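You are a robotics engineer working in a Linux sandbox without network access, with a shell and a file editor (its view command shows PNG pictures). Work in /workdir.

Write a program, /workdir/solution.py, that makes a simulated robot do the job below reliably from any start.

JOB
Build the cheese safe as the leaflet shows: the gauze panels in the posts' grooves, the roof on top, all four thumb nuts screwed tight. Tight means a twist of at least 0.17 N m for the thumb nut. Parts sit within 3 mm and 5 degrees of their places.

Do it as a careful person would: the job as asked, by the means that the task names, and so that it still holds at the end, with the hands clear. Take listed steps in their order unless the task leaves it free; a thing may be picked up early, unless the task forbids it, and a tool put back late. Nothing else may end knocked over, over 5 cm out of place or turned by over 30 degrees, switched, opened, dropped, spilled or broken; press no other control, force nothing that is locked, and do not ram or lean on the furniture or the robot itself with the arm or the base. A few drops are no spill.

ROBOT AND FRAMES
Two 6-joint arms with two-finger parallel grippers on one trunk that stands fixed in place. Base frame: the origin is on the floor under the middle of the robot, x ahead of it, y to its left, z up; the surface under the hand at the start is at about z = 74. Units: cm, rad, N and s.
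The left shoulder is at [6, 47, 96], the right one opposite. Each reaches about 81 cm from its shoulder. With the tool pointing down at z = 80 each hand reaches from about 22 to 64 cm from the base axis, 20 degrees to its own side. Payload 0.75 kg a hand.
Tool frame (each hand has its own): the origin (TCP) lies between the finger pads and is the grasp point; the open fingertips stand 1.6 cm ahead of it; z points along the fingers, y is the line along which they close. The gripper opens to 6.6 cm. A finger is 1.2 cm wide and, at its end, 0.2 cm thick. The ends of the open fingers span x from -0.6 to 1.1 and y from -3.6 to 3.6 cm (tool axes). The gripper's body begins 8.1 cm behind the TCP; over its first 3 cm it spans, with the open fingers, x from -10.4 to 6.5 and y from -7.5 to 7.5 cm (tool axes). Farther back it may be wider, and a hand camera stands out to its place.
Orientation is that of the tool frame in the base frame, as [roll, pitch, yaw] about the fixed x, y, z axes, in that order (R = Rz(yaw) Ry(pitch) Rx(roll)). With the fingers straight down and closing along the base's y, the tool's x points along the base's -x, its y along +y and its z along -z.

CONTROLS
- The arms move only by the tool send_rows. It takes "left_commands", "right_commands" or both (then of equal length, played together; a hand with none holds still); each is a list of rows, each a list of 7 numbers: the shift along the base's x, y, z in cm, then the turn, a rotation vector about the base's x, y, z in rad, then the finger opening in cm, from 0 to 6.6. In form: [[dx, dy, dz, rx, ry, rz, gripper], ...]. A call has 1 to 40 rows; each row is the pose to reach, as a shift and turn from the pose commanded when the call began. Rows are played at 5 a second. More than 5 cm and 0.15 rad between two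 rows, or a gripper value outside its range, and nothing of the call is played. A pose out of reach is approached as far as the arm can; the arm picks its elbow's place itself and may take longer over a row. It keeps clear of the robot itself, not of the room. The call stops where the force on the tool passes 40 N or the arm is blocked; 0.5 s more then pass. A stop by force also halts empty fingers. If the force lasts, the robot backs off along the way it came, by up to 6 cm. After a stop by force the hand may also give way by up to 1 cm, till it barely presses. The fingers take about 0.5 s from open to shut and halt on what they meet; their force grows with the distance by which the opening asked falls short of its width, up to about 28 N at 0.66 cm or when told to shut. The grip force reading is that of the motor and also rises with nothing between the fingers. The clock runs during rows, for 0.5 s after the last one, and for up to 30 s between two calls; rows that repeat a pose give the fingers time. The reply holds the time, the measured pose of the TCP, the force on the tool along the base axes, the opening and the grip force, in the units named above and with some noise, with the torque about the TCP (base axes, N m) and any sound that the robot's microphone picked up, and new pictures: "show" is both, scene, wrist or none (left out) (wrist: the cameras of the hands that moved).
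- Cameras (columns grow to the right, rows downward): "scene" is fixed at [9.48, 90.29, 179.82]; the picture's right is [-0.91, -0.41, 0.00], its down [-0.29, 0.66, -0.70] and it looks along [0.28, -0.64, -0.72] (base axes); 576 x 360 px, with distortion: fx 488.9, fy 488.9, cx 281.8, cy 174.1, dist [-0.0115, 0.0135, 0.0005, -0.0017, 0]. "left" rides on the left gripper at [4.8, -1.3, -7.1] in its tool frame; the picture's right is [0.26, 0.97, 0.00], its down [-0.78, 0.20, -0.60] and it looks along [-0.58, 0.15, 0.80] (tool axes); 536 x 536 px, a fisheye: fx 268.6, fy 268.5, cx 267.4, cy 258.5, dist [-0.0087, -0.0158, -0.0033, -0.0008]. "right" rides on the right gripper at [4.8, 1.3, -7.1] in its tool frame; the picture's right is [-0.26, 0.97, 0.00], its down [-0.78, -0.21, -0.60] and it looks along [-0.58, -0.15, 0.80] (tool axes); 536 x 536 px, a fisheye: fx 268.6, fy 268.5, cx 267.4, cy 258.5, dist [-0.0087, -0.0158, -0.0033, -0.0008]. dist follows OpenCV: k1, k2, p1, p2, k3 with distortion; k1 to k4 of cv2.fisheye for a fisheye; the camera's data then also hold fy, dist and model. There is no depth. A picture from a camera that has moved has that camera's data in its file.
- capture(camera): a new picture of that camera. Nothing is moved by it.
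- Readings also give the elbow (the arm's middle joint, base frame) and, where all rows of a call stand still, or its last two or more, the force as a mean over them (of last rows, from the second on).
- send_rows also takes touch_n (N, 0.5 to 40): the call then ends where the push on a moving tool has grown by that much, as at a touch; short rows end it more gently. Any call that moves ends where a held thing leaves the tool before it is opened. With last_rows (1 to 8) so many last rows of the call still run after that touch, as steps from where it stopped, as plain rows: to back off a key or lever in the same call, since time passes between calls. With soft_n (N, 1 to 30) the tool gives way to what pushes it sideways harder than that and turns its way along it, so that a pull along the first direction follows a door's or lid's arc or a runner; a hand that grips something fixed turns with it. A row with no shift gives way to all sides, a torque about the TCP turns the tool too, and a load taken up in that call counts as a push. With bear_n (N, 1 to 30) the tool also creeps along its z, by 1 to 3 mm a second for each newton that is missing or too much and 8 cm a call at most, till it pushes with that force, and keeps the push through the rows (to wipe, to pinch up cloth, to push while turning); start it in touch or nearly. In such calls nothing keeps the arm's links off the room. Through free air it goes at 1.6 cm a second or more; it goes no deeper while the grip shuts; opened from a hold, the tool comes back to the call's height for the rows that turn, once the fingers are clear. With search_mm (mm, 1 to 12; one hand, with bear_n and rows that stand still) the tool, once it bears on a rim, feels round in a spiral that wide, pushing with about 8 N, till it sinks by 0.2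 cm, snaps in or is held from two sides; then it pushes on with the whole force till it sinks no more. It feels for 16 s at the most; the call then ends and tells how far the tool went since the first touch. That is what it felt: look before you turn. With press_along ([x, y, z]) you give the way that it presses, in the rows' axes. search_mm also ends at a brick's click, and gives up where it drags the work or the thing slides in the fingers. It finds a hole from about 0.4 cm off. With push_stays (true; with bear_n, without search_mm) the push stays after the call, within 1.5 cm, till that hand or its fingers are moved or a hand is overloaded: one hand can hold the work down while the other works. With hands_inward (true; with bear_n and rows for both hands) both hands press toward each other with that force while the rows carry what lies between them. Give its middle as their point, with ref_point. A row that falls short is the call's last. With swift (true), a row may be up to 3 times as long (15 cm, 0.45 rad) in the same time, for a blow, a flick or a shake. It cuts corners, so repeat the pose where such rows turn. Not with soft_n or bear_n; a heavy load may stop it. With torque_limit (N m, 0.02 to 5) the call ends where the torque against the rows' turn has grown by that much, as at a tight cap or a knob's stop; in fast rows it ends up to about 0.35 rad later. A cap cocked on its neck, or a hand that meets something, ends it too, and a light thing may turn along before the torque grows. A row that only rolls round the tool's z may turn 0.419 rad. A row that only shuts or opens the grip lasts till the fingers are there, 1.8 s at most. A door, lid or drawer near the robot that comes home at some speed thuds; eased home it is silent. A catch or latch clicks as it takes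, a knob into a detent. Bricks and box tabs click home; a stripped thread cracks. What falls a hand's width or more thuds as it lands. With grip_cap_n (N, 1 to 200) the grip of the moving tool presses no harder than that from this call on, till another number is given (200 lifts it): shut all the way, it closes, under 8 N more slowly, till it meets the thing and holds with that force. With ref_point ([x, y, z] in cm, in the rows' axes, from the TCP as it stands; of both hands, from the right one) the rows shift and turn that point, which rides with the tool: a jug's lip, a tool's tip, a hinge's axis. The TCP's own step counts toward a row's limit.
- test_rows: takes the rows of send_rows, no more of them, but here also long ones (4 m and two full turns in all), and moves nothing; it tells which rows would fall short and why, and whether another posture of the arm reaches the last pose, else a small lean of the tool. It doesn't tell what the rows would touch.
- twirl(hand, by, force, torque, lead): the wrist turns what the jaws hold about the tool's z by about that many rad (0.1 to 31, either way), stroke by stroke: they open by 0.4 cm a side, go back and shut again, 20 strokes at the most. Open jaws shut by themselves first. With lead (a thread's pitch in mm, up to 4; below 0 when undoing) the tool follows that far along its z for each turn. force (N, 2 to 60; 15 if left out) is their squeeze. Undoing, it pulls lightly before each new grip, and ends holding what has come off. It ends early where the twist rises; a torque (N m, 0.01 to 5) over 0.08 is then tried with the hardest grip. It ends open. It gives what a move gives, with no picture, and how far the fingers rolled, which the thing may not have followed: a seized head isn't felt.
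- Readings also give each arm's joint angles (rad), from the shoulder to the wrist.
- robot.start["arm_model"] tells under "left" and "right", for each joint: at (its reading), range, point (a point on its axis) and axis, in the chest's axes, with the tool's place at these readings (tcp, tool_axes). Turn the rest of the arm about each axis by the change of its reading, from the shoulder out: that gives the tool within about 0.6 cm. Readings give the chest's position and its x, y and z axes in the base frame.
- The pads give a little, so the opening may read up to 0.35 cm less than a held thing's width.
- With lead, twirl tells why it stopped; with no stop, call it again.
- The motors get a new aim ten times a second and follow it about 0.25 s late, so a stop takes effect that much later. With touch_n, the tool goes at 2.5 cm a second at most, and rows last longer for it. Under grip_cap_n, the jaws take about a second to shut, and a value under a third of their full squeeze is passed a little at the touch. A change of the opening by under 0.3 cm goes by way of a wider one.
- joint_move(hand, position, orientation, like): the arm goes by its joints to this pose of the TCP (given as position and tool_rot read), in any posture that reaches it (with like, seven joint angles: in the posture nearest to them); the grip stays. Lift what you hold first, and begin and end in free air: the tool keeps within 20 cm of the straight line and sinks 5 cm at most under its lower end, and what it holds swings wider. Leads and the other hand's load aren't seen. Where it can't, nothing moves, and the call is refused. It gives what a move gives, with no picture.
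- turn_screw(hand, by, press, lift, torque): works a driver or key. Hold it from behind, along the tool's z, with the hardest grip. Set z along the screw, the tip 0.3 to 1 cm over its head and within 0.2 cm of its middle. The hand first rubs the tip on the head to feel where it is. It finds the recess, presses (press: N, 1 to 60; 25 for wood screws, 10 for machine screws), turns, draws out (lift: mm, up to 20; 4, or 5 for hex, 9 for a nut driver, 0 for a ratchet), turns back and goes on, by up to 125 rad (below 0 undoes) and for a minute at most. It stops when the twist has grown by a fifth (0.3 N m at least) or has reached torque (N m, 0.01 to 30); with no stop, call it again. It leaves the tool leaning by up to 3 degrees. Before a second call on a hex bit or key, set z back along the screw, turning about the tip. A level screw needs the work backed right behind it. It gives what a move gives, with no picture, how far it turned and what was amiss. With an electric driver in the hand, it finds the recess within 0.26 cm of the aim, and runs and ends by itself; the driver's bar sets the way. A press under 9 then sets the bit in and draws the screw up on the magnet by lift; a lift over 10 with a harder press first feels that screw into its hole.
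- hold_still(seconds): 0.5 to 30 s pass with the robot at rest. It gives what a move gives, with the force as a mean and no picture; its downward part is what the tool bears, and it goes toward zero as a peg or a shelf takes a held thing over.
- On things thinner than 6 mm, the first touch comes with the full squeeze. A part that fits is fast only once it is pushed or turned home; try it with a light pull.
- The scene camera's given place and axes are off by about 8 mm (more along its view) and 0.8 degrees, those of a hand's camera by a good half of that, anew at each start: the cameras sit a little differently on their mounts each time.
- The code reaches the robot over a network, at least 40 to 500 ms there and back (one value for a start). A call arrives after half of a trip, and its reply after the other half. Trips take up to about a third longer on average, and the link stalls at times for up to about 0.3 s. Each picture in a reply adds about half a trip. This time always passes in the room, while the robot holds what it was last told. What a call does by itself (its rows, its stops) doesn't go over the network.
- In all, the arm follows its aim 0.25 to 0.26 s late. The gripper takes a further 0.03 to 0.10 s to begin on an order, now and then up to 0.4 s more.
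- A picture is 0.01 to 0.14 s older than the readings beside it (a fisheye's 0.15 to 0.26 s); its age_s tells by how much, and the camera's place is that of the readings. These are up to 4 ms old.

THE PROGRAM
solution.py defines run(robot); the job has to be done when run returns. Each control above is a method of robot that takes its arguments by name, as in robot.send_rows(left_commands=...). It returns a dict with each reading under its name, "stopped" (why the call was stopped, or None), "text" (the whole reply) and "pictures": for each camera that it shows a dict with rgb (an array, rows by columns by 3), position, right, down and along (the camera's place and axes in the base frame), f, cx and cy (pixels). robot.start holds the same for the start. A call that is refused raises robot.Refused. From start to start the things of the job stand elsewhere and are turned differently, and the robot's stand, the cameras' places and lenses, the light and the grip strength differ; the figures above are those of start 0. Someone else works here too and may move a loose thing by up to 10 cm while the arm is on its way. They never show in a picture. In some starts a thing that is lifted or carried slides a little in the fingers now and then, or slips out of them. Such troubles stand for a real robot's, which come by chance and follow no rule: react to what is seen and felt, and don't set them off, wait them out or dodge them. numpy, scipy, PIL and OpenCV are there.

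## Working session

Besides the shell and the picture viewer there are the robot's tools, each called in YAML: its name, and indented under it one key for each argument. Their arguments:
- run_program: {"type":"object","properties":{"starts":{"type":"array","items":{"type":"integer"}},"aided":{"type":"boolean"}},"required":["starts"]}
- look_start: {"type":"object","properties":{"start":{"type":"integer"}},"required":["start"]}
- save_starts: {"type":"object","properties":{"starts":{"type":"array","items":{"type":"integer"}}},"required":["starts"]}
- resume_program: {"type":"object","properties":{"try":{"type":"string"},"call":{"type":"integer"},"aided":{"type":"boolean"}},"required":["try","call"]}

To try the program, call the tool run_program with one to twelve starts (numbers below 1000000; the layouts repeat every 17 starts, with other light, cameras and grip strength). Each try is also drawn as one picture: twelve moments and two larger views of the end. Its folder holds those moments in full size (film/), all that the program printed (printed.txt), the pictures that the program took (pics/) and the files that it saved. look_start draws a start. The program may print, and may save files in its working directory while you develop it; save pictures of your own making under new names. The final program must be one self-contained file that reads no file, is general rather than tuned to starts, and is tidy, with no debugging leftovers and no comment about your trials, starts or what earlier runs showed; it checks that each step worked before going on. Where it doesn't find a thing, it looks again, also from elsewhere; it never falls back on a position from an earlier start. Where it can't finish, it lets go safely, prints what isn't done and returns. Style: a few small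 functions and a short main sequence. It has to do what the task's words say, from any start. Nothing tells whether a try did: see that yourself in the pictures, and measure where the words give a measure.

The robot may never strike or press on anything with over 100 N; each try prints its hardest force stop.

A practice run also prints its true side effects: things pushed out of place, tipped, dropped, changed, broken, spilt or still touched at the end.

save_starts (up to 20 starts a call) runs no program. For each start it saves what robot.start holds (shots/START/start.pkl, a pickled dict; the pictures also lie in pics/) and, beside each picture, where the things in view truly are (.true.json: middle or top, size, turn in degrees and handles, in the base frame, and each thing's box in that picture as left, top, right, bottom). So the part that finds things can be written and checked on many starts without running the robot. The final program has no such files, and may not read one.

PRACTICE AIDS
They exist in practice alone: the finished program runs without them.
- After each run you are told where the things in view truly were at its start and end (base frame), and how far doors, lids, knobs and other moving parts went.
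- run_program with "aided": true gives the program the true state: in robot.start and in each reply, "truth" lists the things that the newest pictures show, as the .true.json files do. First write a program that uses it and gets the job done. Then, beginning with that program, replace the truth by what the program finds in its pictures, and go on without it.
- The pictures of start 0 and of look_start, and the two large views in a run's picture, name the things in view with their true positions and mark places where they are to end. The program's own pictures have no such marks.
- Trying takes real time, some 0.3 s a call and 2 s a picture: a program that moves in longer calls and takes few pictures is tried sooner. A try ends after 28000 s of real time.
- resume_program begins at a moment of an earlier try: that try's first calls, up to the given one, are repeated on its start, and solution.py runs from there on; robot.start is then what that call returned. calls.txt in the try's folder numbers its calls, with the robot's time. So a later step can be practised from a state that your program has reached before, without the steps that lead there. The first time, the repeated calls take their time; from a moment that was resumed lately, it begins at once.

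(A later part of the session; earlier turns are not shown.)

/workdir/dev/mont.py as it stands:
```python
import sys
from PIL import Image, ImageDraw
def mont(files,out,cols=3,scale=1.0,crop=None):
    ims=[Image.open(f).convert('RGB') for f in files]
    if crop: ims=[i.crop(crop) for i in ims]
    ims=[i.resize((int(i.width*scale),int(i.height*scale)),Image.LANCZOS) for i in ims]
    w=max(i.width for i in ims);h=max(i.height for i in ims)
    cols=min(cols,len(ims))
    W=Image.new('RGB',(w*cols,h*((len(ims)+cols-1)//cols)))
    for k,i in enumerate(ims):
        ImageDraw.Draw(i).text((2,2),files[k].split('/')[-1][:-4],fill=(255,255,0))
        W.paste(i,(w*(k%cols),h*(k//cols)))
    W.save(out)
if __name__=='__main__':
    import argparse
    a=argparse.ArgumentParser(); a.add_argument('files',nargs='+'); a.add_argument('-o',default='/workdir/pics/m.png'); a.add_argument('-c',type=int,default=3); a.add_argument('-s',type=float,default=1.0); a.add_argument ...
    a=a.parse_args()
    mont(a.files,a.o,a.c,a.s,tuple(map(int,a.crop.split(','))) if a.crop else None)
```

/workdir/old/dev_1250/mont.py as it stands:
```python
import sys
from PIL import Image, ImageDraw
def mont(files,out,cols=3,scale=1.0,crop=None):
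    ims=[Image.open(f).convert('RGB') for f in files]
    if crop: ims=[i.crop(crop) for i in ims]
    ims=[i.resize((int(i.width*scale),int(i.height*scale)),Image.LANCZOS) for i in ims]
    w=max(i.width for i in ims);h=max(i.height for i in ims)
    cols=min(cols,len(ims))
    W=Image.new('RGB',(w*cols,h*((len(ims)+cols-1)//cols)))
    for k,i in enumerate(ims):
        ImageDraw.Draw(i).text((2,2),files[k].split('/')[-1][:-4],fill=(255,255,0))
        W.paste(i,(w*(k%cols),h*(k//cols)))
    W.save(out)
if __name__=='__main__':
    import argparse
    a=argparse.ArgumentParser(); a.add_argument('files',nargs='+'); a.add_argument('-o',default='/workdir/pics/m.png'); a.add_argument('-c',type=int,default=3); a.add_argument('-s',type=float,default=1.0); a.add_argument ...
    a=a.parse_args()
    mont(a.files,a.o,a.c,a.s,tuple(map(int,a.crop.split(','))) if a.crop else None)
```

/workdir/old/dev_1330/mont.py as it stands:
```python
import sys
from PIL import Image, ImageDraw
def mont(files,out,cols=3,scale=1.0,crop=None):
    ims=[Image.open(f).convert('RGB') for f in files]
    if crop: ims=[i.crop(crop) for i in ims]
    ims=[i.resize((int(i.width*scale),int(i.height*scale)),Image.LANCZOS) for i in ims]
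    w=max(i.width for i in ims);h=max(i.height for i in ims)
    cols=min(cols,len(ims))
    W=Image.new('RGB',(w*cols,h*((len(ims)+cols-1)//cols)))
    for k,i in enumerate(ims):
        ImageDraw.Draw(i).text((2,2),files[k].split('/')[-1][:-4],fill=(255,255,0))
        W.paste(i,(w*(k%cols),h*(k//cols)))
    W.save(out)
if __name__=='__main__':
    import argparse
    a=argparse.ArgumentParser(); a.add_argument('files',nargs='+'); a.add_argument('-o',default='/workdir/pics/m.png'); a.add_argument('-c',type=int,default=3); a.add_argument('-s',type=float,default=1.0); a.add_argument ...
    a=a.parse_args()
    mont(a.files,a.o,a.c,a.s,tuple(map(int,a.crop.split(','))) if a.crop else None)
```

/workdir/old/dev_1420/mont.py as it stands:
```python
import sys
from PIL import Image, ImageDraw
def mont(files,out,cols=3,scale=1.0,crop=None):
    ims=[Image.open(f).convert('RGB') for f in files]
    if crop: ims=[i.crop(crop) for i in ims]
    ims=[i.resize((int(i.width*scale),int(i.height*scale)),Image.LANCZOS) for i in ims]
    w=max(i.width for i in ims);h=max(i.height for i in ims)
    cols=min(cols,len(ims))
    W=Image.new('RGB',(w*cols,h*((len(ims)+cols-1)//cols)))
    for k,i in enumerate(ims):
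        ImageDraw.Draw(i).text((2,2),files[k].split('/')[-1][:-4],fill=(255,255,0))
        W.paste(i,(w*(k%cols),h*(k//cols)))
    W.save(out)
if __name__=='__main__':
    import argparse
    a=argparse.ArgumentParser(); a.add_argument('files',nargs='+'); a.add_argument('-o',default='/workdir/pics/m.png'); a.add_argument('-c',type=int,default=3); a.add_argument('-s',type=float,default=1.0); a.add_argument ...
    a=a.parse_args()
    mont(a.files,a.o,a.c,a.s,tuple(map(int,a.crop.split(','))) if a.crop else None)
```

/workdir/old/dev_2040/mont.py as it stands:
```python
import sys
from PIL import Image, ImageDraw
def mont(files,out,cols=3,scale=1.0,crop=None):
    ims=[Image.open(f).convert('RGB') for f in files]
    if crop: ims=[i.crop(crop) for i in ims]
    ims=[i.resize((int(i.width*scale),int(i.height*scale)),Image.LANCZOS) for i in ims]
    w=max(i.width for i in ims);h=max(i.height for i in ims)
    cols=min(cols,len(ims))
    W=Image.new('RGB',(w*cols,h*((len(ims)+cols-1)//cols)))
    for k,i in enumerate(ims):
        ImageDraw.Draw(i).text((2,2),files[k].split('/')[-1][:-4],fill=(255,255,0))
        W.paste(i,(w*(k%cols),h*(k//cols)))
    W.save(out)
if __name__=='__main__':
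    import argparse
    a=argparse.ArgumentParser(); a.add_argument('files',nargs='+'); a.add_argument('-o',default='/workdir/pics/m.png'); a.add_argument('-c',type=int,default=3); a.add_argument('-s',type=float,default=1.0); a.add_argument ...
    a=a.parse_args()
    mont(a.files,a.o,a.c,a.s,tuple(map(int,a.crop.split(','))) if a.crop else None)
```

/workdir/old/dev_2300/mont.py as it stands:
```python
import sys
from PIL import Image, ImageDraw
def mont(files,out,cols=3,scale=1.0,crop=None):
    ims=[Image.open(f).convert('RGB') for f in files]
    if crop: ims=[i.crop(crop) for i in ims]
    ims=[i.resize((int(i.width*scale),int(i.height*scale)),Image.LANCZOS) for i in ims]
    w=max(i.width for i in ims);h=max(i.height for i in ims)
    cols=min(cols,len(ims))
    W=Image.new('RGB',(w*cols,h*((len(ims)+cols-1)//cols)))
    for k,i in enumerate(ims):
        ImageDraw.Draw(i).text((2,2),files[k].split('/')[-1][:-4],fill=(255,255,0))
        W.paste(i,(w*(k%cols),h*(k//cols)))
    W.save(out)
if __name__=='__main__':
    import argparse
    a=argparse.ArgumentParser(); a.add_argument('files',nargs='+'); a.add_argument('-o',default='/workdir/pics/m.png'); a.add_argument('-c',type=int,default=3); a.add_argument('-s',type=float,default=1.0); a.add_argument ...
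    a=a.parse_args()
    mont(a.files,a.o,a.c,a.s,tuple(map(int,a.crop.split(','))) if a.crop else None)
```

run_program:
  starts: [113,120,115,116,109,110,104,111,74,73]
  aided: true

```text
start 113: the program ran to its end; ended at 332 s after 97 calls; force stops 0; side effects: none; picture: runs/036_start113/film.png
truly, at the start (base frame, cm): cheese safe base middle [33.1, 11.9, 75.0], turned 174.0 degrees; corner post middle [54.6, 52.1, 81.0], turned -102.0 degrees; corner post middle [53.5, 46.7, 81.0], turned -102.0 degrees; corner post middle [52.3, 41.4, 81.0], turned -102.0 degrees; corner post middle [51.1, 36.0, 81.0], turned -102.0 degrees; short gauze panel middle [22.6, 37.4, 79.3], turned -102.0 degrees; long gauze panel middle [27.3, 36.4, 79.3], turned -102.0 degrees; short gauze panel middle [32.0, 35.4, 79.3], turned -102.0 degrees; long gauze panel middle [36.7, 34.5, 79.3], turned -102.0 degrees; cheese safe roof middle [30.1, -26.1, 75.9], turned 81.0 degrees; thumb nut middle [40.7, -3.0, 74.6], turned -129.0 degrees; thumb nut middle [56.9, -23.7, 74.6], turned 16.0 degrees; thumb nut middle [23.4, -4.8, 74.6], turned -63.0 degrees; thumb nut middle [50.5, -11.8, 74.6], turned 115.0 degrees; panel holder middle [29.7, 35.9, 75.1], turned -102.0 degrees; post holder middle [52.9, 44.0, 75.0], turned -102.0 degrees
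truly, at the end (base frame, cm): cheese safe base middle [30.0, 7.8, 75.0], turned -106.0 degrees; corner post middle [34.0, -2.2, 81.0], turned 74.0 degrees; corner post middle [38.6, 14.2, 81.0], turned 164.0 degrees; corner post middle [26.1, 17.7, 81.0], turned -106.0 degrees; corner post middle [21.4, 1.4, 81.0], turned -16.0 degrees; short gauze panel middle [27.7, -0.4, 80.8], turned -16.0 degrees; long gauze panel middle [44.1, 1.1, 75.1], turned -92.0 degrees; short gauze panel middle [32.0, 35.4, 79.3], turned -102.0 degrees; long gauze panel middle [36.7, 34.5, 79.3], turned -102.0 degrees; cheese safe roof middle [30.1, -26.1, 75.9], turned 81.0 degrees; thumb nut middle [40.7, -2.9, 74.6], turned -129.0 degrees; thumb nut middle [56.9, -23.7, 74.6], turned 16.0 degrees; thumb nut middle [44.8, -25.4, 74.6], turned 144.0 degrees; thumb nut middle [50.5, -11.8, 74.6], turned 115.0 degrees; panel holder middle [29.7, 35.9, 75.1], turned -102.0 degrees; post holder middle [52.8, 44.1, 75.0], turned -102.0 degrees
Stopped, as the panel fell and cannot be found. Not done: the panels, the roof, the thumb nuts.
calls 97 clock 332 real 452 in calls 410

start 120: the program ran to its end; ended at 1270 s after 441 calls; force stops 0; side effects: none; picture: runs/036_start120/film.png
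truly, at the start (base frame, cm): cheese safe base middle [36.6, 3.5, 75.0], turned -128.0 degrees; corner post middle [51.5, 40.9, 81.0], turned -98.0 degrees; corner post middle [50.7, 35.5, 81.0], turned -98.0 degrees; corner post middle [49.9, 30.0, 81.0], turned -98.0 degrees; corner post middle [49.1, 24.6, 81.0], turned -98.0 degrees; short gauze panel middle [23.8, 34.9, 79.3], turned -101.0 degrees; long gauze panel middle [28.5, 34.0, 79.3], turned -101.0 degrees; short gauze panel middle [33.2, 33.1, 79.3], turned -101.0 degrees; long gauze panel middle [37.9, 32.2, 79.3], turned -101.0 degrees; cheese safe roof middle [37.0, -29.9, 75.9], turned -80.0 degrees; thumb nut middle [31.8, -50.8, 74.6], turned 3.0 degrees; thumb nut middle [42.4, -13.5, 74.6], turned 29.0 degrees; thumb nut middle [54.0, 0.6, 74.6], turned -80.0 degrees; thumb nut middle [53.9, -21.3, 74.6], turned -25.0 degrees; panel holder middle [30.9, 33.5, 75.1], turned -101.0 degrees; post holder middle [50.3, 32.8, 75.0], turned -98.0 degrees
truly, at the end (base frame, cm): cheese safe base middle [32.1, 6.4, 75.0], turned -111.0 degrees; corner post middle [41.2, 12.0, 81.1], turned 156.0 degrees; corner post middle [29.2, 16.7, 81.1], turned -114.0 degrees; corner post middle [22.9, 0.9, 81.1], turned -25.0 degrees; corner post middle [35.1, -3.9, 81.1], turned 68.0 degrees; short gauze panel middle [29.0, -1.5, 80.8], turned -21.0 degrees; short gauze panel middle [35.2, 14.3, 80.8], turned -21.0 degrees; long gauze panel middle [26.1, 8.9, 80.9], turned -111.0 degrees; cheese safe roof middle [32.1, 6.5, 87.7], turned -112.0 degrees; thumb nut middle [29.2, 16.7, 87.4], turned 171.0 degrees; thumb nut middle [35.1, -3.9, 87.4], turned -169.0 degrees; thumb nut middle [22.9, 0.8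, 87.4], turned -51.0 degrees; thumb nut middle [41.2, 12.0, 87.4], turned -98.0 degrees; panel holder middle [30.9, 33.5, 75.1], turned -101.0 degrees; post holder middle [50.3, 32.8, 75.0], turned -98.0 degrees
A thumb nut is tight, with a twist of about 0.29 N m.
A thumb nut is tight, with a twist of about 0.46 N m.
A thumb nut is tight, with a twist of about 0.30 N m.
A thumb nut is tight, with a twist of about 0.32 N m.
calls 441 clock 1270 real 1888 in calls 1766

start 115: the program ran to its end; ended at 1169 s after 399 calls; force stops 0; side effects: none; picture: runs/036_start115/film.png
truly, at the start (base frame, cm): cheese safe base middle [42.5, -0.9, 75.0], turned -5.0 degrees; corner post middle [53.0, 35.2, 81.0], turned -88.0 degrees; corner post middle [53.2, 29.7, 81.0], turned -88.0 degrees; corner post middle [53.3, 24.2, 81.0], turned -88.0 degrees; corner post middle [53.5, 18.7, 81.0], turned -88.0 degrees; short gauze panel middle [26.5, 32.4, 79.3], turned -100.0 degrees; long gauze panel middle [31.2, 31.6, 79.3], turned -100.0 degrees; short gauze panel middle [35.9, 30.8, 79.3], turned -100.0 degrees; long gauze panel middle [40.7, 30.0, 79.3], turned -100.0 degrees; cheese safe roof middle [41.3, -29.8, 75.9], turned -95.0 degrees; thumb nut middle [25.0, -13.7, 74.6], turned 9.0 degrees; thumb nut middle [53.8, -14.0, 74.6], turned -145.0 degrees; thumb nut middle [49.1, -15.1, 74.6], turned 88.0 degrees; thumb nut middle [58.7, -25.7, 74.6], turned -176.0 degrees; panel holder middle [33.6, 31.2, 75.1], turned -100.0 degrees; post holder middle [53.3, 27.0, 75.0], turned -88.0 degrees
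truly, at the end (base frame, cm): cheese safe base middle [32.3, 7.0, 75.0], turned 67.0 degrees; corner post middle [41.6, 12.3, 81.0], turned 154.0 degrees; corner post middle [35.0, -3.4, 81.1], turned 65.0 degrees; corner post middle [23.0, 1.8, 81.0], turned -25.0 degrees; corner post middle [29.7, 17.4, 81.1], turned -116.0 degrees; short gauze panel middle [29.0, -0.8, 80.8], turned -23.0 degrees; cheese safe roof middle [32.3, 7.0, 87.7], turned -112.0 degrees; thumb nut middle [35.0, -3.4, 87.4], turned 59.0 degrees; thumb nut middle [23.0, 1.8, 87.4], turned 72.0 degrees; thumb nut middle [41.6, 12.3, 87.4], turned 64.0 degrees; thumb nut middle [29.7, 17.3, 87.4], turned 101.0 degrees; panel holder middle [33.6, 31.2, 75.1], turned -100.0 degrees; post holder middle [53.3, 27.0, 75.0], turned -88.0 degrees
A thumb nut is tight, with a twist of about 0.34 N m.
A thumb nut is tight, with a twist of about 0.30 N m.
A thumb nut is tight, with a twist of about 0.30 N m.
A thumb nut is tight, with a twist of about 0.31 N m.
calls 399 clock 1169 real 1737 in calls 1633

start 116: the program ran to its end; ended at 150 s after 49 calls; force stops 0; side effects: none; picture: runs/036_start116/film.png
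truly, at the start (base frame, cm): cheese safe base middle [34.7, 8.1, 75.0], turned 142.0 degrees; corner post middle [48.1, 44.0, 81.0], turned -87.0 degrees; corner post middle [48.4, 38.5, 81.0], turned -87.0 degrees; corner post middle [48.8, 33.0, 81.0], turned -87.0 degrees; corner post middle [49.1, 27.5, 81.0], turned -87.0 degrees; short gauze panel middle [24.7, 34.0, 79.3], turned -93.0 degrees; long gauze panel middle [29.5, 33.8, 79.3], turned -93.0 degrees; short gauze panel middle [34.3, 33.5, 79.3], turned -93.0 degrees; long gauze panel middle [39.1, 33.3, 79.3], turned -93.0 degrees; cheese safe roof middle [32.4, -30.7, 75.9], turned 87.0 degrees; thumb nut middle [38.5, -11.1, 74.6], turned 93.0 degrees; thumb nut middle [53.1, 8.9, 74.6], turned 21.0 degrees; thumb nut middle [45.8, -17.6, 74.6], turned 29.0 degrees; thumb nut middle [43.5, -13.0, 74.6], turned 172.0 degrees; panel holder middle [31.9, 33.7, 75.1], turned -93.0 degrees; post holder middle [48.6, 35.8, 75.0], turned -87.0 degrees
truly, at the end (base frame, cm): cheese safe base middle [34.7, 8.1, 75.0], turned 142.0 degrees; corner post middle [48.1, 44.0, 81.0], turned -87.0 degrees; corner post middle [48.4, 38.5, 81.0], turned -87.0 degrees; corner post middle [48.8, 33.0, 81.0], turned -87.0 degrees; corner post middle [49.1, 27.5, 81.0], turned -87.0 degrees; short gauze panel middle [24.7, 34.0, 79.3], turned -93.0 degrees; long gauze panel middle [29.5, 33.8, 79.3], turned -93.0 degrees; short gauze panel middle [34.3, 33.5, 79.3], turned -93.0 degrees; long gauze panel middle [39.1, 33.3, 79.3], turned -93.0 degrees; cheese safe roof middle [32.4, -30.7, 75.9], turned 87.0 degrees; thumb nut middle [38.5, -11.1, 74.6], turned 93.0 degrees; thumb nut middle [53.1, 8.9,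 74.6], turned 21.0 degrees; thumb nut middle [45.8, -17.6, 74.6], turned 29.0 degrees; thumb nut middle [43.5, -13.0, 74.6], turned 172.0 degrees; panel holder middle [31.9, 33.7, 75.1], turned -93.0 degrees; post holder middle [48.6, 35.8, 75.0], turned -87.0 degrees
Stopped, as the base could not be brought within reach. Not done: placing the base, the posts, the panels, the roof, the thumb nuts.
calls 49 clock 150 real 179 in calls 157

start 109: the program ran to its end; ended at 752 s after 211 calls; force stops 0; side effects: none; picture: runs/036_start109/film.png
truly, at the start (base frame, cm): cheese safe base middle [45.8, 17.9, 75.0], turned 120.0 degrees; corner post middle [58.7, 52.5, 81.0], turned -82.0 degrees; corner post middle [59.5, 47.1, 81.0], turned -82.0 degrees; corner post middle [60.3, 41.7, 81.0], turned -82.0 degrees; corner post middle [61.1, 36.2, 81.0], turned -82.0 degrees; short gauze panel middle [31.4, 50.2, 79.3], turned -93.0 degrees; long gauze panel middle [36.2, 49.9, 79.3], turned -93.0 degrees; short gauze panel middle [41.0, 49.7, 79.3], turned -93.0 degrees; long gauze panel middle [45.8, 49.5, 79.3], turned -93.0 degrees; cheese safe roof middle [40.1, -15.7, 75.9], turned -81.0 degrees; thumb nut middle [58.9, -23.2, 74.6], turned -79.0 degrees; thumb nut middle [63.3, 29.8, 74.6], turned 100.0 degrees; thumb nut middle [29.1, 9.5, 74.6], turned -26.0 degrees; thumb nut middle [62.8, -12.4, 74.6], turned 77.0 degrees; panel holder middle [38.6, 49.8, 75.1], turned -93.0 degrees; post holder middle [59.9, 44.4, 75.0], turned -82.0 degrees
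truly, at the end (base frame, cm): cheese safe base middle [32.1, 14.2, 75.0], turned 88.0 degrees; corner post middle [38.4, 5.6, 81.0], turned 88.0 degrees; corner post middle [25.3, 5.9, 81.0], turned -1.0 degrees; corner post middle [38.8, 22.6, 81.0], turned 178.0 degrees; corner post middle [25.8, 22.9, 81.0], turned -92.0 degrees; short gauze panel middle [31.9, 5.7, 80.8], turned 178.0 degrees; short gauze panel middle [32.3, 22.7, 80.8], turned 179.0 degrees; long gauze panel middle [25.5, 14.5, 80.8], turned 88.0 degrees; cheese safe roof middle [32.2, 14.3, 87.7], turned -92.0 degrees; thumb nut middle [58.9, -23.2, 74.6], turned -79.0 degrees; thumb nut middle [63.3, 29.8, 74.6], turned 100.0 degrees; thumb nut middle [45.2, -44.3, 74.6], turned -86.0 degrees; thumb nut middle [57.5, -16.7, 74.6], turned 76.0 degrees; panel holder middle [38.6, 49.8, 75.1], turned -93.0 degrees; post holder middle [59.8, 44.4, 75.0], turned -82.0 degrees
Stopped, as the nut could not be moved. Not done: the thumb nuts.
calls 211 clock 752 real 945 in calls 830

start 110: the program ran to its end; ended at 1188 s after 405 calls; force stops 0; side effects: none; picture: runs/036_start110/film.png
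truly, at the start (base frame, cm): cheese safe base middle [40.1, 13.4, 75.0], turned 129.0 degrees; corner post middle [56.8, 57.1, 81.0], turned -102.0 degrees; corner post middle [55.6, 51.8, 81.0], turned -102.0 degrees; corner post middle [54.4, 46.4, 81.0], turned -102.0 degrees; corner post middle [53.2, 41.0, 81.0], turned -102.0 degrees; short gauze panel middle [27.9, 46.0, 79.3], turned -114.0 degrees; long gauze panel middle [32.3, 44.0, 79.3], turned -114.0 degrees; short gauze panel middle [36.6, 42.0, 79.3], turned -114.0 degrees; long gauze panel middle [41.0, 40.0, 79.3], turned -114.0 degrees; cheese safe roof middle [39.1, -21.8, 75.9], turned 68.0 degrees; thumb nut middle [57.0, 19.4, 74.6], turned -141.0 degrees; thumb nut middle [57.8, 13.1, 74.6], turned 76.0 degrees; thumb nut middle [64.9, -27.4, 74.6], turned 179.0 degrees; thumb nut middle [54.2, -6.5, 74.6], turned -173.0 degrees; panel holder middle [34.5, 43.0, 75.1], turned -114.0 degrees; leaflet middle [74.6, 7.0, 87.3], turned -81.0 degrees
truly, at the end (base frame, cm): cheese safe base middle [32.3, 6.7, 75.0], turned 72.0 degrees; corner post middle [41.1, 12.8, 81.0], turned 160.0 degrees; corner post middle [28.7, 16.8, 81.1], turned -110.0 degrees; corner post middle [23.6, 0.7, 81.1], turned -19.0 degrees; corner post middle [36.0, -3.3, 81.1], turned 72.0 degrees; short gauze panel middle [29.8, -1.4, 80.9], turned 162.0 degrees; long gauze panel middle [38.6, 4.7, 80.9], turned 73.0 degrees; short gauze panel middle [34.9, 14.8, 80.8], turned 163.0 degrees; long gauze panel middle [26.1, 8.7, 80.9], turned 72.0 degrees; cheese safe roof middle [32.4, 6.7, 87.7], turned 72.0 degrees; thumb nut middle [41.1, 12.8, 87.4], turned 37.0 degrees; thumb nut middle [23.6, 0.7, 87.4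], turned -81.0 degrees; thumb nut middle [28.7, 16.8, 87.4], turned 47.0 degrees; thumb nut middle [36.0, -3.3, 87.4], turned -156.0 degrees; panel holder middle [34.5, 43.0, 75.1], turned -114.0 degrees; post holder middle [55.0, 49.1, 75.0], turned -102.0 degrees
A thumb nut is tight, with a twist of about 0.28 N m.
A thumb nut is tight, with a twist of about 0.29 N m.
A thumb nut is tight, with a twist of about 0.31 N m.
A thumb nut is tight, with a twist of about 0.30 N m.
calls 405 clock 1188 real 1779 in calls 1676

start 104: the program ran to its end; ended at 1295 s after 464 calls; force stops 0; side effects: none; picture: runs/036_start104/film.png
truly, at the start (base frame, cm): cheese safe base middle [38.1, 10.2, 75.0], turned -16.0 degrees; corner post middle [51.6, 45.5, 81.0], turned -92.0 degrees; corner post middle [51.3, 40.0, 81.0], turned -92.0 degrees; corner post middle [51.1, 34.5, 81.0], turned -92.0 degrees; corner post middle [50.8, 29.0, 81.0], turned -92.0 degrees; short gauze panel middle [24.9, 40.2, 79.3], turned -90.0 degrees; long gauze panel middle [29.7, 40.2, 79.3], turned -90.0 degrees; short gauze panel middle [34.5, 40.2, 79.3], turned -90.0 degrees; long gauze panel middle [39.3, 40.2, 79.3], turned -90.0 degrees; cheese safe roof middle [36.5, -17.6, 75.9], turned -89.0 degrees; thumb nut middle [52.7, -17.5, 74.6], turned 102.0 degrees; thumb nut middle [36.2, -32.3, 74.6], turned 156.0 degrees; thumb nut middle [38.6, -38.8, 74.6], turned 55.0 degrees; thumb nut middle [47.3, -39.4, 74.6], turned 52.0 degrees; panel holder middle [32.1, 40.2, 75.1], turned -90.0 degrees; post holder middle [51.2, 37.3, 75.0], turned -92.0 degrees
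truly, at the end (base frame, cm): cheese safe base middle [32.0, 7.2, 75.0], turned -102.0 degrees; corner post middle [36.6, -2.4, 81.1], turned 76.0 degrees; corner post middle [24.0, 0.3, 81.1], turned -14.0 degrees; short gauze panel middle [30.3, -1.1, 80.9], turned -12.0 degrees; cheese safe roof middle [32.1, 7.1, 87.7], turned -102.0 degrees; thumb nut middle [36.6, -2.4, 87.4], turned -49.0 degrees; thumb nut middle [24.0, 0.2, 87.4], turned 54.0 degrees; thumb nut middle [40.1, 14.2, 87.4], turned -118.0 degrees; thumb nut middle [27.4, 16.9, 87.4], turned -6.0 degrees; panel holder middle [32.1, 40.2, 75.1], turned -90.0 degrees; post holder middle [51.2, 37.3, 75.0], turned -92.0 degrees
A thumb nut is tight, with a twist of about 0.28 N m.
A thumb nut is tight, with a twist of about 0.27 N m.
A thumb nut is tight, with a twist of about 0.24 N m.
A thumb nut is tight, with a twist of about 0.32 N m.
calls 464 clock 1295 real 1999 in calls 1909

start 111: the program ran to its end; ended at 1422 s after 531 calls; force stops 0; side effects: none; picture: runs/036_start111/film.png
truly, at the start (base frame, cm): cheese safe base middle [38.7, 16.8, 75.0], turned -174.0 degrees; corner post middle [50.5, 47.4, 81.0], turned -92.0 degrees; corner post middle [50.3, 41.9, 81.0], turned -92.0 degrees; corner post middle [50.1, 36.4, 81.0], turned -92.0 degrees; corner post middle [49.9, 30.9, 81.0], turned -92.0 degrees; short gauze panel middle [25.9, 39.6, 79.3], turned -88.0 degrees; long gauze panel middle [30.7, 39.8, 79.3], turned -88.0 degrees; short gauze panel middle [35.5, 40.0, 79.3], turned -88.0 degrees; long gauze panel middle [40.3, 40.1, 79.3], turned -88.0 degrees; cheese safe roof middle [29.5, -15.1, 75.9], turned -98.0 degrees; thumb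 nut middle [56.0, -10.3, 74.6], turned -16.0 degrees; thumb nut middle [50.7, -33.1, 74.6], turned 157.0 degrees; thumb nut middle [53.2, -5.0, 74.6], turned 65.0 degrees; thumb nut middle [43.5, -5.9, 74.6], turned 90.0 degrees; panel holder middle [33.1, 39.9, 75.1], turned -88.0 degrees; post holder middle [50.2, 39.1, 75.0], turned -92.0 degrees
truly, at the end (base frame, cm): cheese safe base middle [33.7, 9.6, 75.0], turned -118.0 degrees; corner post middle [35.4, -0.9, 81.1], turned 60.0 degrees; corner post middle [43.5, 14.0, 81.0], turned 149.0 degrees; corner post middle [32.0, 20.2, 81.0], turned -120.0 degrees; corner post middle [24.0, 5.2, 81.1], turned -31.0 degrees; short gauze panel middle [29.7, 2.2, 80.8], turned -28.0 degrees; long gauze panel middle [39.4, 6.5, 80.9], turned -118.0 degrees; long gauze panel middle [28.0, 12.7, 80.8], turned -118.0 degrees; cheese safe roof middle [33.7, 9.7, 87.7], turned -118.0 degrees; thumb nut middle [24.0, 5.2, 87.4], turned -151.0 degrees; thumb nut middle [32.0, 20.2, 87.4], turned -29.0 degrees; thumb nut middle [43.5, 14.0, 87.4], turned 54.0 degrees; thumb nut middle [35.4, -0.9, 87.4], turned 177.0 degrees; panel holder middle [33.1, 39.9, 75.1], turned -88.0 degrees; post holder middle [50.1, 39.2, 75.0], turned -92.0 degrees
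A thumb nut is tight, with a twist of about 0.27 N m.
A thumb nut is tight, with a twist of about 0.28 N m.
A thumb nut is tight, with a twist of about 0.26 N m.
A thumb nut is tight, with a twist of about 0.34 N m.
calls 531 clock 1422 real 2234 in calls 2113

start 74: the program ran to its end; ended at 303 s after 114 calls; force stops 13, the hardest at 40 N; side effects: none; picture: runs/036_start74/film.png
truly, at the start (base frame, cm): cheese safe base middle [44.3, 6.8, 75.0], turned 10.0 degrees; corner post middle [62.0, 30.1, 81.0], turned -92.0 degrees; corner post middle [61.8, 24.6, 81.0], turned -92.0 degrees; corner post middle [61.6, 19.1, 81.0], turned -92.0 degrees; corner post middle [61.4, 13.6, 81.0], turned -92.0 degrees; short gauze panel middle [38.0, 28.7, 79.3], turned -85.0 degrees; long gauze panel middle [42.8, 29.1, 79.3], turned -85.0 degrees; short gauze panel middle [47.6, 29.5, 79.3], turned -85.0 degrees; long gauze panel middle [52.3, 29.8, 79.3], turned -85.0 degrees; cheese safe roof middle [48.3, -43.2, 75.9], turned -98.0 degrees; thumb nut middle [66.9, -26.5, 74.6], turned 47.0 degrees; thumb nut middle [67.9, -34.5, 74.6], turned -134.0 degrees; thumb nut middle [47.9, -14.9, 74.6], turned 80.0 degrees; thumb nut middle [55.1, -15.3, 74.6], turned 16.0 degrees
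truly, at the end (base frame, cm): cheese safe base middle [38.2, 6.7, 75.0], turned 72.0 degrees; corner post middle [62.0, 30.1, 81.0], turned -92.0 degrees; corner post middle [61.8, 24.6, 81.0], turned -92.0 degrees; corner post middle [61.6, 19.1, 81.0], turned -92.0 degrees; corner post middle [61.4, 13.6, 81.0], turned -92.0 degrees; short gauze panel middle [38.0, 28.7, 79.3], turned -85.0 degrees; long gauze panel middle [42.8, 29.1, 79.3], turned -85.0 degrees; short gauze panel middle [47.6, 29.5, 79.3], turned -85.0 degrees; long gauze panel middle [52.3, 29.8, 79.3], turned -85.0 degrees; cheese safe roof middle [48.3, -43.2, 75.9], turned -98.0 degrees; thumb nut middle [66.9, -26.5, 74.6], turned 47.0 degrees; thumb nut middle [67.9, -34.5, 74.6], turned -134.0 degrees; thumb nut middle [47.9, -14.9, 74.6], turned 80.0 degrees; thumb nut middle [55.1, -15.3, 74.6], turned 16.0 degrees; panel holder middle [45.2, 29.3, 75.1], turned -85.0 degrees
Stopped, as the base could not be brought within reach. Not done: placing the base, the posts, the panels, the roof, the thumb nuts.
calls 114 clock 302 real 393 in calls 351

start 73: the program ran to its end; ended at 1215 s after 417 calls; force stops 0; side effects: none; picture: runs/036_start73/film.png
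truly, at the start (base frame, cm): cheese safe base middle [43.6, -2.5, 75.0], turned -118.0 degrees; corner post middle [61.9, 24.9, 81.0], turned -93.0 degrees; corner post middle [61.6, 19.4, 81.0], turned -93.0 degrees; corner post middle [61.4, 13.9, 81.0], turned -93.0 degrees; corner post middle [61.1, 8.4, 81.0], turned -93.0 degrees; short gauze panel middle [32.7, 24.4, 79.3], turned -71.0 degrees; long gauze panel middle [37.2, 25.9, 79.3], turned -71.0 degrees; short gauze panel middle [41.8, 27.5, 79.3], turned -71.0 degrees; long gauze panel middle [46.3, 29.0, 79.3], turned -71.0 degrees; cheese safe roof middle [41.2, -31.7, 75.9], turned 88.0 degrees; thumb nut middle [61.2, -6.0, 74.6], turned -62.0 degrees; thumb nut middle [57.9, -51.4, 74.6], turned 73.0 degrees; thumb nut middle [51.6, -48.3, 74.6], turned 43.0 degrees; thumb nut middle [62.6, -17.1, 74.6], turned 124.0 degrees; leaflet middle [77.9, -15.7, 87.3], turned -90.0 degrees
truly, at the end (base frame, cm): cheese safe base middle [33.6, 4.5, 75.0], turned -98.0 degrees; corner post middle [38.9, -4.8, 81.0], turned 80.0 degrees; corner post middle [26.0, -3.0, 81.0], turned -11.0 degrees; corner post middle [41.2, 12.0, 81.0], turned 169.0 degrees; corner post middle [28.4, 13.8, 81.1], turned -100.0 degrees; short gauze panel middle [32.5, -3.9, 80.8], turned -7.0 degrees; long gauze panel middle [40.1, 3.6, 80.8], turned -98.0 degrees; short gauze panel middle [34.8, 12.9, 80.8], turned -8.0 degrees; long gauze panel middle [26.8, 6.4, 80.8], turned -85.0 degrees; cheese safe roof middle [33.6, 4.5, 87.7], turned 82.0 degrees; thumb nut middle [38.9, -4.8, 87.4], turned -68.0 degrees; thumb nut middle [28.4, 13.8, 87.4], turned -40.0 degrees; thumb nut middle [41.2, 12.0, 87.4], turned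 90.0 degrees; thumb nut middle [26.0, -3.0, 87.4], turned 5.0 degrees; panel holder middle [39.5, 26.9, 75.1], turned -72.0 degrees
A thumb nut is tight, with a twist of about 0.32 N m.
A thumb nut is tight, with a twist of about 0.31 N m.
A thumb nut is tight, with a twist of about 0.32 N m.
A thumb nut is tight, with a twist of about 0.30 N m.
calls 417 clock 1215 real 1816 in calls 1693
```

```bash
cd /workdir; echo 116; grep -v " view \|search" runs/036_start116/trace.txt | cut -c1-170 | head -8; grep " view " runs/036_start116/trace.txt | tail -2 | cut -c1-200; echo 74; grep -v " view \|search" runs/036_start74/trace.txt | cut -c1-170 | head -34; echo 109; tail -14 runs/036_start109/trace.txt | cut -c1-200
```

```text
116
c8 t34 STATE 8
c8 t34 site [33.1+7.03j] [-107.83] 10.72 726.81 edge 21.00 [0.   0.   0.26 0.  ] [0.   0.   0.06 0.  ]
c8 t34 slide 4.86 0.00 right [10.02 -6.24  0.77]
c10 t42 in [-0.14 -0.10 -0.92|2 -4 -1]
c12 t47 site [33.03+7.03j] [-107.95] 10.65 705.54 edge 21.00 [0.   0.   0.21 0.  ] [0.   0.   0.04 0.  ]
c12 t47 slide 5.90 0.00 right [10.02 -6.24  0.77]
c14 t54 in [-0.36 -0.09 -1.50|-2 -17 -2]
c16 t58 site [33.02+7.04j] [-107.96] 10.65 703.69 edge 21.00 [0.   0.   0.22 0.  ] [0.   0.   0.04 0.  ]
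c45 t138   view r fing 0.72 (base:0.96/301) LOST() LOST() (nut:0.83/48) (nut:0.73/75)
c48 t145   view r fing 0.72 (base:0.74/216) (roof:0.69/88) (nut:0.77/44) (nut:0.90/51)
74
c8 t38 STATE 8
c8 t38 site [37.9+4.88j] [80.41] 240.11 3416.40 edge 30.50 [9.37 0.   0.   0.  ] [ 37.34   0.     0.   137.08]
c8 t38 slide 0.85 0.00 left [-10.02   6.38   0.8 ]
c11 t51 in [0.02 0.00 -0.02|-3 1 -1]
c13 t54 slid [0.46 0.12 0.08|-2 -4 6] [0.55 -0.04 0.01|0 -1 11] 1.32 [9.8, -9.5, -7.6]
c14 t58 slid [-0.03 -0.06 -0.01|7 -0 -9] [-0.08 -0.01 0.02|-0 -0 -17] 1.32 [-2.5, 8.7, 3.8]
c15 t62 slid [-0.40 -0.07 0.09|-3 -6 -9] [-0.44 -0.12 0.04|0 -2 -17] 1.32 [-6.8, 16.3, 2.1]
c16 t66 slid [-0.42 0.76 -0.04|11 0 -21] [-0.47 0.70 0.06|0 -2 -28] 1.33 [-14.4, 23.4, 6.0]
c17 t69 slid [-0.56 0.85 -0.06|7 -2 -9] [-0.56 0.91 0.06|0 -1 -8] 1.32 [-18.5, 23.7, 6.6]
c18 t72 slid [-0.62 0.88 -0.06|12 -1 -6] [-0.61 0.94 0.07|0 -1 -3] 1.32 [-26.5, 27.1, 8.4]
c22 t80 site [37.89+6.44j] [80.42] 143.99 285.84 edge 30.50 [60.7  0.   0.   0. ] [ 8.01  0.    0.   25.93]
c22 t80 slide 0.15 0.00 right [-8.24  8.02  0.77]
c25 t93 in [0.10 0.01 0.15|-2 1 -1]
c27 t96   STOP stopped in row 7 (right hand): the force on the tool passed its limit at 40 N (the readings are from after the stop); the commanded pose is now the measure
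c27 t96 slid [-1.12 0.65 -0.49|23 35 -35] [-1.30 0.59 0.01|-0 -0 -52] 1.35 [1.6, 3.4, 2.4]
c28 t98   STOP stopped in row 4 (right hand): the force on the tool passed its limit at 40 N (the readings are from after the stop); the commanded pose is now the measure
c28 t98 slid [-1.26 0.59 -0.10|3 9 -52] [-1.29 0.63 0.01|-0 -0 -55] 1.35 [5.3, 11.1, 4.5]
c29 t101   STOP stopped in row 4 (right hand): the force on the tool passed its limit at 40 N (the readings are from after the stop); the commanded pose is now the measur
c29 t101 slid [-0.96 0.68 0.03|3 -2 -59] [-0.97 0.67 0.02|-0 0 -61] 1.35 [6.6, 17.8, 0.4]
c33 t109 site [38.18+6.43j] [76.96] 123.57 202.60 edge 30.50 [33.38  0.    0.    0.  ] [16.9  0.   0.  13.6]
c33 t109 slide 0.12 0.00 right [-8.24  8.02  0.77]
c35 t116 in [0.06 0.08 0.05|-4 4 1]
c37 t119 slid [-0.78 0.74 -0.39|14 28 -1] [-0.91 0.78 -0.00|-0 -0 -12] 1.35 [-17.3, -28.4, 10.1]
c38 t122   STOP stopped in row 5 (right hand): the force on the tool passed its limit at 40 N (the readings are from after the stop); the commanded pose is now the measur
c38 t122 slid [-0.56 0.79 -0.10|7 6 -24] [-0.68 0.63 -0.00|-0 0 -32] 1.35 [7.4, 16.8, 2.9]
c39 t124   STOP stopped in row 4 (right hand): the force on the tool passed its limit at 40 N (the readings are from after the stop); the commanded pose is now the measur
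c39 t124 slid [-0.66 0.63 -0.12|2 13 -32] [-0.66 0.73 0.00|0 -0 -33] 1.35 [4.5, 12.4, 3.4]
c43 t132 site [38.43+6.92j] [74.88] 135.21 188.53 edge 30.50 [44.36  0.    0.    0.  ] [19.69  0.    0.    7.41]
c43 t132 slide 0.10 0.00 right [-8.24  8.02  0.77]
c45 t139 in [0.11 0.08 -0.05|4 0 -5]
c47 t143 slid [-0.75 0.73 -0.37|12 26 -6] [-0.84 0.73 0.01|0 -0 -13] 1.36 [-16.8, -29.3, 9.6]
c48 t145   STOP stopped in row 6 (right hand): the force on the tool passed its limit at 40 N (the readings are from after the stop); the commanded pose is now the measur
c48 t145 slid [-0.41 0.74 -0.17|9 7 -24] [-0.57 0.73 0.01|-0 0 -26] 1.36 [6.4, 12.7, 4.1]
c49 t147   STOP stopped in row 4 (right hand): the force on the tool passed its limit at 40 N (the readings are from after the stop); the commanded pose is now the measur
109
c193 t698 pick nut left [0.14 0.02 -0.01|1 -3 -2] 0.02
c195 t702   view l fing 0.97 (base:0.85/90 post:0.00/40 post:0.55/2 post:0.35/13 panel:0.00/34 roof:0.76/108 nut:0.14/45) (post holder:0.98/59) (panel holder:0.98/43)
c195 t702 route nut 15.56 left lean 0.00 [39.14  4.71 87.42] True
c196 t706   view l fing 1.00 (base:0.48/102 post:0.70/10 post:0.20/45 post:0.25/25 panel:0.60/25 roof:0.90/227 nut:0.14/83) (post holder:1.00/54) LOST()
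c198 t712 pick nut left [0.10 0.02 0.09|3 -2 2] 0.00
c200 t716   view l fing 0.98 (base:0.76/75 post:0.00/25 post:0.42/5 roof:0.77/70 nut:0.12/49) (post holder:1.00/58) (panel holder:0.98/45)
c200 t716 route nut 15.54 left lean 0.00 [39.15  4.72 87.42] True
c201 t721   view l fing 1.00 (base:0.44/103 post:0.70/10 post:0.18/44 post:0.24/25 panel:0.68/25 roof:0.91/225 nut:0.16/86) (post holder:1.00/53) LOST()
c203 t726 pick nut left [0.12 0.06 0.30|1 3 3] 0.02
c205 t730   view l fing 0.96 (base:0.79/81 post:0.00/31 post:0.53/6 post:0.47/5 panel:0.00/1 roof:0.78/119 nut:0.14/44) (post holder:1.00/59) (panel holder:1.00/45)
c205 t730 route nut 15.52 left lean 0.00 [39.17  4.72 87.42] True
c206 t735   view l fing 1.00 (base:0.48/102 post:0.70/10 post:0.16/42 post:0.27/25 panel:0.72/25 roof:0.90/220 nut:0.13/86) (post holder:0.98/53) LOST()
c208 t741 pick nut left [-0.12 -0.01 0.06|3 -2 1] 0.00
c210 t745   view l fing 0.97 (base:0.88/82 post:0.00/38 post:0.50/7 panel:0.00/32 roof:0.81/113 nut:0.13/46) (post holder:1.00/57) (panel holder:1.00/42)
```

```bash
cd /workdir; echo 113; sed -n '/route panel/,$p' runs/036_start113/trace.txt | grep -v " view " | cut -c1-170 | head -24; echo 73;  sed -n '/route panel/,/route nut/p' runs/036_start73/trace.txt | grep -v " view \|STATE\|pick" | cut -c1-130
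```

```text
113
c69 t227 route panel 5.59 left lean 10.00 [27.77 -0.36 75.98] True
c72 t237 pick panel left [0.02 0.04 -0.04|1 -1 1] 0.51
c74 t244 at panel [-1.25 -1.37 11.08|13 7 158] 11.11 in hand [0.2  0.23 9.5 ] lean 10 0.54 0.51 [1.4, -2.8, 5.6]
c76 t256 at panel [0.04 -0.01 7.22|3 -2 1] 7.24 in hand [0.22 0.23 9.55] lean 10 0.55 0.51 [0.3, -3.3, 5.5]
c77 t260 post lean 0.44 ['0.30/60', '0.56/62']
c78 t265 at panel [-0.87 -1.07 11.90|3 -8 158] 11.95 in hand [-0.07  0.2   9.84] lean 12 0.47 0.51 [-6.6, 18.6, -5.5]
c80 t277 at panel [-0.25 0.04 7.02|4 20 -1] 7.14 in hand [-0.06  0.2   9.82] lean 13 0.56 0.51 [1.7, -5.9, 5.1]
c81 t278 post lean 0.43 ['0.61/63', '0.31/56']
c82 t283 at panel [-1.20 -1.24 11.76|-4 13 160] 11.84 in hand [-0.07  0.2  10.05] lean 12 0.58 0.51 [-6.2, 16.7, -3.3]
c84 t295 at panel [-0.23 -0.04 7.29|3 31 3] 7.47 in hand [-0.05  0.2  10.06] lean 13 0.57 0.51 [1.1, -2.6, 4.7]
c85 t296 post lean 0.38 ['0.60/63', '0.33/69']
c86 t300 at panel [-0.13 -0.09 0.06|-2 16 -9] 0.16 in hand [-0.05  0.11 10.76] lean 12 0.59 0.51 [-0.1, -5.9, 10.9]
c88 t305 placed [0.00 -0.04 -0.00|0 -0 -4] 0.72 178
c88 t305 STATE 88
c88 t305 route panel 0.93 left lean 0.00 [36.32  6.13 76.  ] True
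c92 t318 pick panel left [-0.00 0.05 -0.09|-1 -5 0] 0.50
c94 t324   STOP stopped in row 17 (left hand): the held thing left the tool; the commanded pose is now the measured one
c94 t324   SOUND heard: thud | stopped in row 17 (left hand): the held thing left the tool; the commanded pose is now the measured one
c94 t324 SLIPPED
73
c87 t263 route panel 7.86 left lean 20.00 [32.8  -4.11 76.  ] True
c93 t283 at panel [-0.95 -1.10 11.09|5 -8 166] 11.14 in hand [ 0.02 -0.03  9.36] lean 20 0.58 0.47 [-8.5, 24.9, -5.2]
c95 t294 at panel [0.11 -0.04 7.34|-2 7 1] 7.38 in hand [ 0.02 -0.03  9.39] lean 20 0.56 0.47 [10.1, -26.6, 2.5]
c96 t299 post lean 0.18 ['0.45/74', '0.60/63']
c97 t303 at panel [0.20 -0.17 -0.01|-4 -30 -1] 0.16 in hand [0.15 0.01 9.22] lean 18 0.67 0.49 [3.5, -9.7, 11.9]
c99 t307 placed [0.01 -0.06 0.01|2 1 3] 0.75 191
c99 t307 route panel 3.00 left lean 10.00 [40.49  3.34 76.  ] True
c105 t325 at panel [-1.04 -1.31 10.76|9 1 121] 10.76 in hand [-0.08 -0.08  9.75] lean 10 0.59 0.48 [-16.5, 20.5, -5.2]
c107 t336 at panel [0.10 -0.10 7.36|1 0 1] 7.37 in hand [-0.08 -0.09  9.76] lean 10 0.59 0.48 [18.5, -20.7, 2.2]
c108 t341 post lean 0.08 ['0.52/52', '0.80/86']
c109 t345 at panel [-0.13 0.03 -0.08|2 -1 -3] -0.07 in hand [-0.02 -0.02  9.28] lean 10 0.55 0.48 [6.3, -4.2, 8.2]
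c111 t350 placed [-0.08 0.02 -0.00|-7 3 3137] 0.89 240
c111 t350 route panel 0.57 left lean 0.00 [27.62  5.22 76.  ] True
c117 t367 at panel [-0.75 -1.27 11.44|2 -5 121] 11.48 in hand [-0.02  0.03  9.06] lean 0 0.68 0.49 [3.0, -3.0, 6.1]
c119 t378 at panel [-0.07 -0.19 7.39|-7 19 18] 7.54 in hand [-0.01  0.01  9.01] lean 1 0.48 0.48 [-0.8, -4.5, 6.5]
c120 t383 post lean 0.12 ['0.26/30', '0.65/80']
c121 t386 at panel [0.28 -0.48 0.06|-10 -6 27] 0.11 in hand [-0.01  0.01  9.04] lean 1 0.00 0.55 [-4.1, 1.3, 15.1]
c123 t393 placed [0.00 -0.03 -0.00|5 0 -6] 0.04 202
c124 t396 placed [0.01 -0.03 -0.00|6 1 -6] 0.07 144
c124 t396 SLIPPED
c126 t402 route panel 0.59 left lean 0.00 [35.22 12.69 76.  ] True
c131 t417 at panel [-0.81 -1.36 11.11|6 -24 168] 11.25 in hand [-0.08 -0.02  9.33] lean 2 0.59 0.49 [3.9, -2.6, 7.2]
c133 t428 at panel [0.15 -0.03 7.50|1 -20 -2] 7.61 in hand [-0.07 -0.01  9.29] lean 3 0.57 0.49 [2.5, -3.2, 5.9]
c134 t433 post lean 0.31 ['0.60/43', '0.71/53']
c135 t437 at panel [-1.47 -1.31 11.45|-5 51 160] 11.75 in hand [-0.16 -0.01  9.26] lean 0 0.67 0.49 [4.2, -6.8, -2.3]
c137 t448 at panel [0.24 -0.10 7.42|-3 -20 6] 7.54 in hand [-0.14  0.    9.25] lean 2 0.64 0.49 [3.9, -2.4, 6.1]
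c138 t450 post lean 0.23 ['0.76/55', '0.62/40']
c139 t454 at panel [-0.09 0.11 -0.13|-2 2 2] -0.12 in hand [-0.1  -0.    9.27] lean 1 0.68 0.49 [2.3, -2.5, 10.0]
c141 t459 placed [-0.03 0.05 0.00|5 -7 -3138] 0.86 170
c141 t459 route roof 3.33 right lean 20.00 [34.03  4.31 85.8 ] True
c148 t480 at roof [-0.10 0.03 2.79|5 8 4] 2.92 in hand [-0.04 -0.05  3.  ] lean 20 0.84 1.76 [1.9, 1.8, 2.7]
c150 t485 at roof [-0.14 -0.13 0.42|4 8 0] 0.54 in hand [-0.02  0.    2.99] lean 20 0.90 1.76 [2.1, 2.0, 2.7]
c152 t489 at roof [0.07 -0.10 0.07|0 2 2] 0.09 in hand [-0.01 -0.    2.99] lean 20 0.89 1.76 [5.1, 6.8, 12.0]
c154 t494 placed [-0.01 -0.05 0.00|-2 1 1] 0.55 100
c154 t494 route nut 48.51 right lean 40.00 [28.18  1.62 86.79] False
```

```bash
cd /workdir; ls runs/036_start116/*.jpg | head -12 | tr '\n' ' '; grep " view r" runs/036_start116/trace.txt | cut -c1-40 | head -12 | tr '\n' ' '; python3 dev/mont.py runs/036_start116/v009.jpg runs/036_start74/v018.jpg runs/036_start74/v028.jpg runs/036_start73/v120.jpg runs/036_start73/v123.jpg runs/036_start113/v097.jpg -c 3 -s 0.65; grep -v " view " runs/036_start109/trace.txt | sed -n '/route nut.*False/,$p' | cut -c1-200 | head -14
```

```text
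runs/036_start116/v002.jpg runs/036_start116/v003.jpg runs/036_start116/v004.jpg runs/036_start116/v006.jpg runs/036_start116/v007.jpg runs/036_start116/v008.jpg runs/036_start116/v009.jpg runs/036_start116/v012.jpg runs/036_start116/v013.jpg runs/036_start116/v016.jpg runs/036_start116/v017.jpg runs/036_start116/v020.jpg c6 t25   view r fing 0.79 (base:0.99/223 c6 t25   view r fing 0.79 (base:0.99/223 c7 t28   view r fing 0.84 LOST() (roof:0 c7 t28   view r fing 0.84 () () (roof:0. c8 t34   view r fing 0.72 (roof:0.82/196 c8 t34   view r fing 0.72 (base:0.99/189 c9 t40   view r fing 0.72 (base:0.97/297 c12 t47   view r fing 0.72 (base:0.74/21 c13 t51   view r fing 0.72 (base:0.96/29 c16 t58   view r fing 0.72 (base:0.73/22 c17 t62   view r fing 0.72 (base:0.96/30 c20 t69   view r fing 0.72 (base:0.73/21 c155 t560 route nut 31.44 right lean 30.00 [27.35  9.86 86.83] False
c159 t573 pick nut right [-0.30 0.10 -0.34|-1 -6 -3] 0.00
c169 t622 AT STUD False False [40.85 23.02 86.9 ] 0.69
c169 t622 route nut 15.96 left lean 0.00 [39.2   4.7  87.39] True
c173 t640 pick nut left [-0.05 -0.02 0.03|-0 -1 -1] 0.00
c175 t644 route nut 15.72 left lean 0.00 [39.16  4.72 87.41] True
c178 t654 pick nut left [0.17 -0.15 0.24|-1 1 2] 0.00
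c180 t658 route nut 15.68 left lean 0.00 [39.14  4.72 87.41] True
c183 t668 pick nut left [0.08 0.02 0.20|-3 -0 1] 0.00
c185 t672 route nut 15.64 left lean 0.00 [39.16  4.74 87.41] True
c188 t683 pick nut left [0.07 0.03 0.28|1 1 1] 0.00
c190 t688 route nut 15.58 left lean 0.00 [39.15  4.73 87.42] True
c193 t698 pick nut left [0.14 0.02 -0.01|1 -3 -2] 0.02
c195 t702 route nut 15.56 left lean 0.00 [39.14  4.71 87.42] TrueTraceback (most recent call last):
  File "/workdir/dev/mont.py", line 18, in <module>
    mont(a.files,a.o,a.c,a.s,tuple(map(int,a.crop.split(','))) if a.crop else None)
    ~~~~^^^^^^^^^^^^^^^^^^^^^^^^^^^^^^^^^^^^^^^^^^^^^^^^^^^^^^^^^^^^^^^^^^^^^^^^^^^
  File "/workdir/dev/mont.py", line 4, in mont
    ims=[Image.open(f).convert('RGB') for f in files]
         ~~~~~~~~~~^^^
    fp = builtins.open(filename, "rb")
FileNotFoundError: [Errno 2] No such file or directory: 'runs/036_start113/v097.jpg'
```

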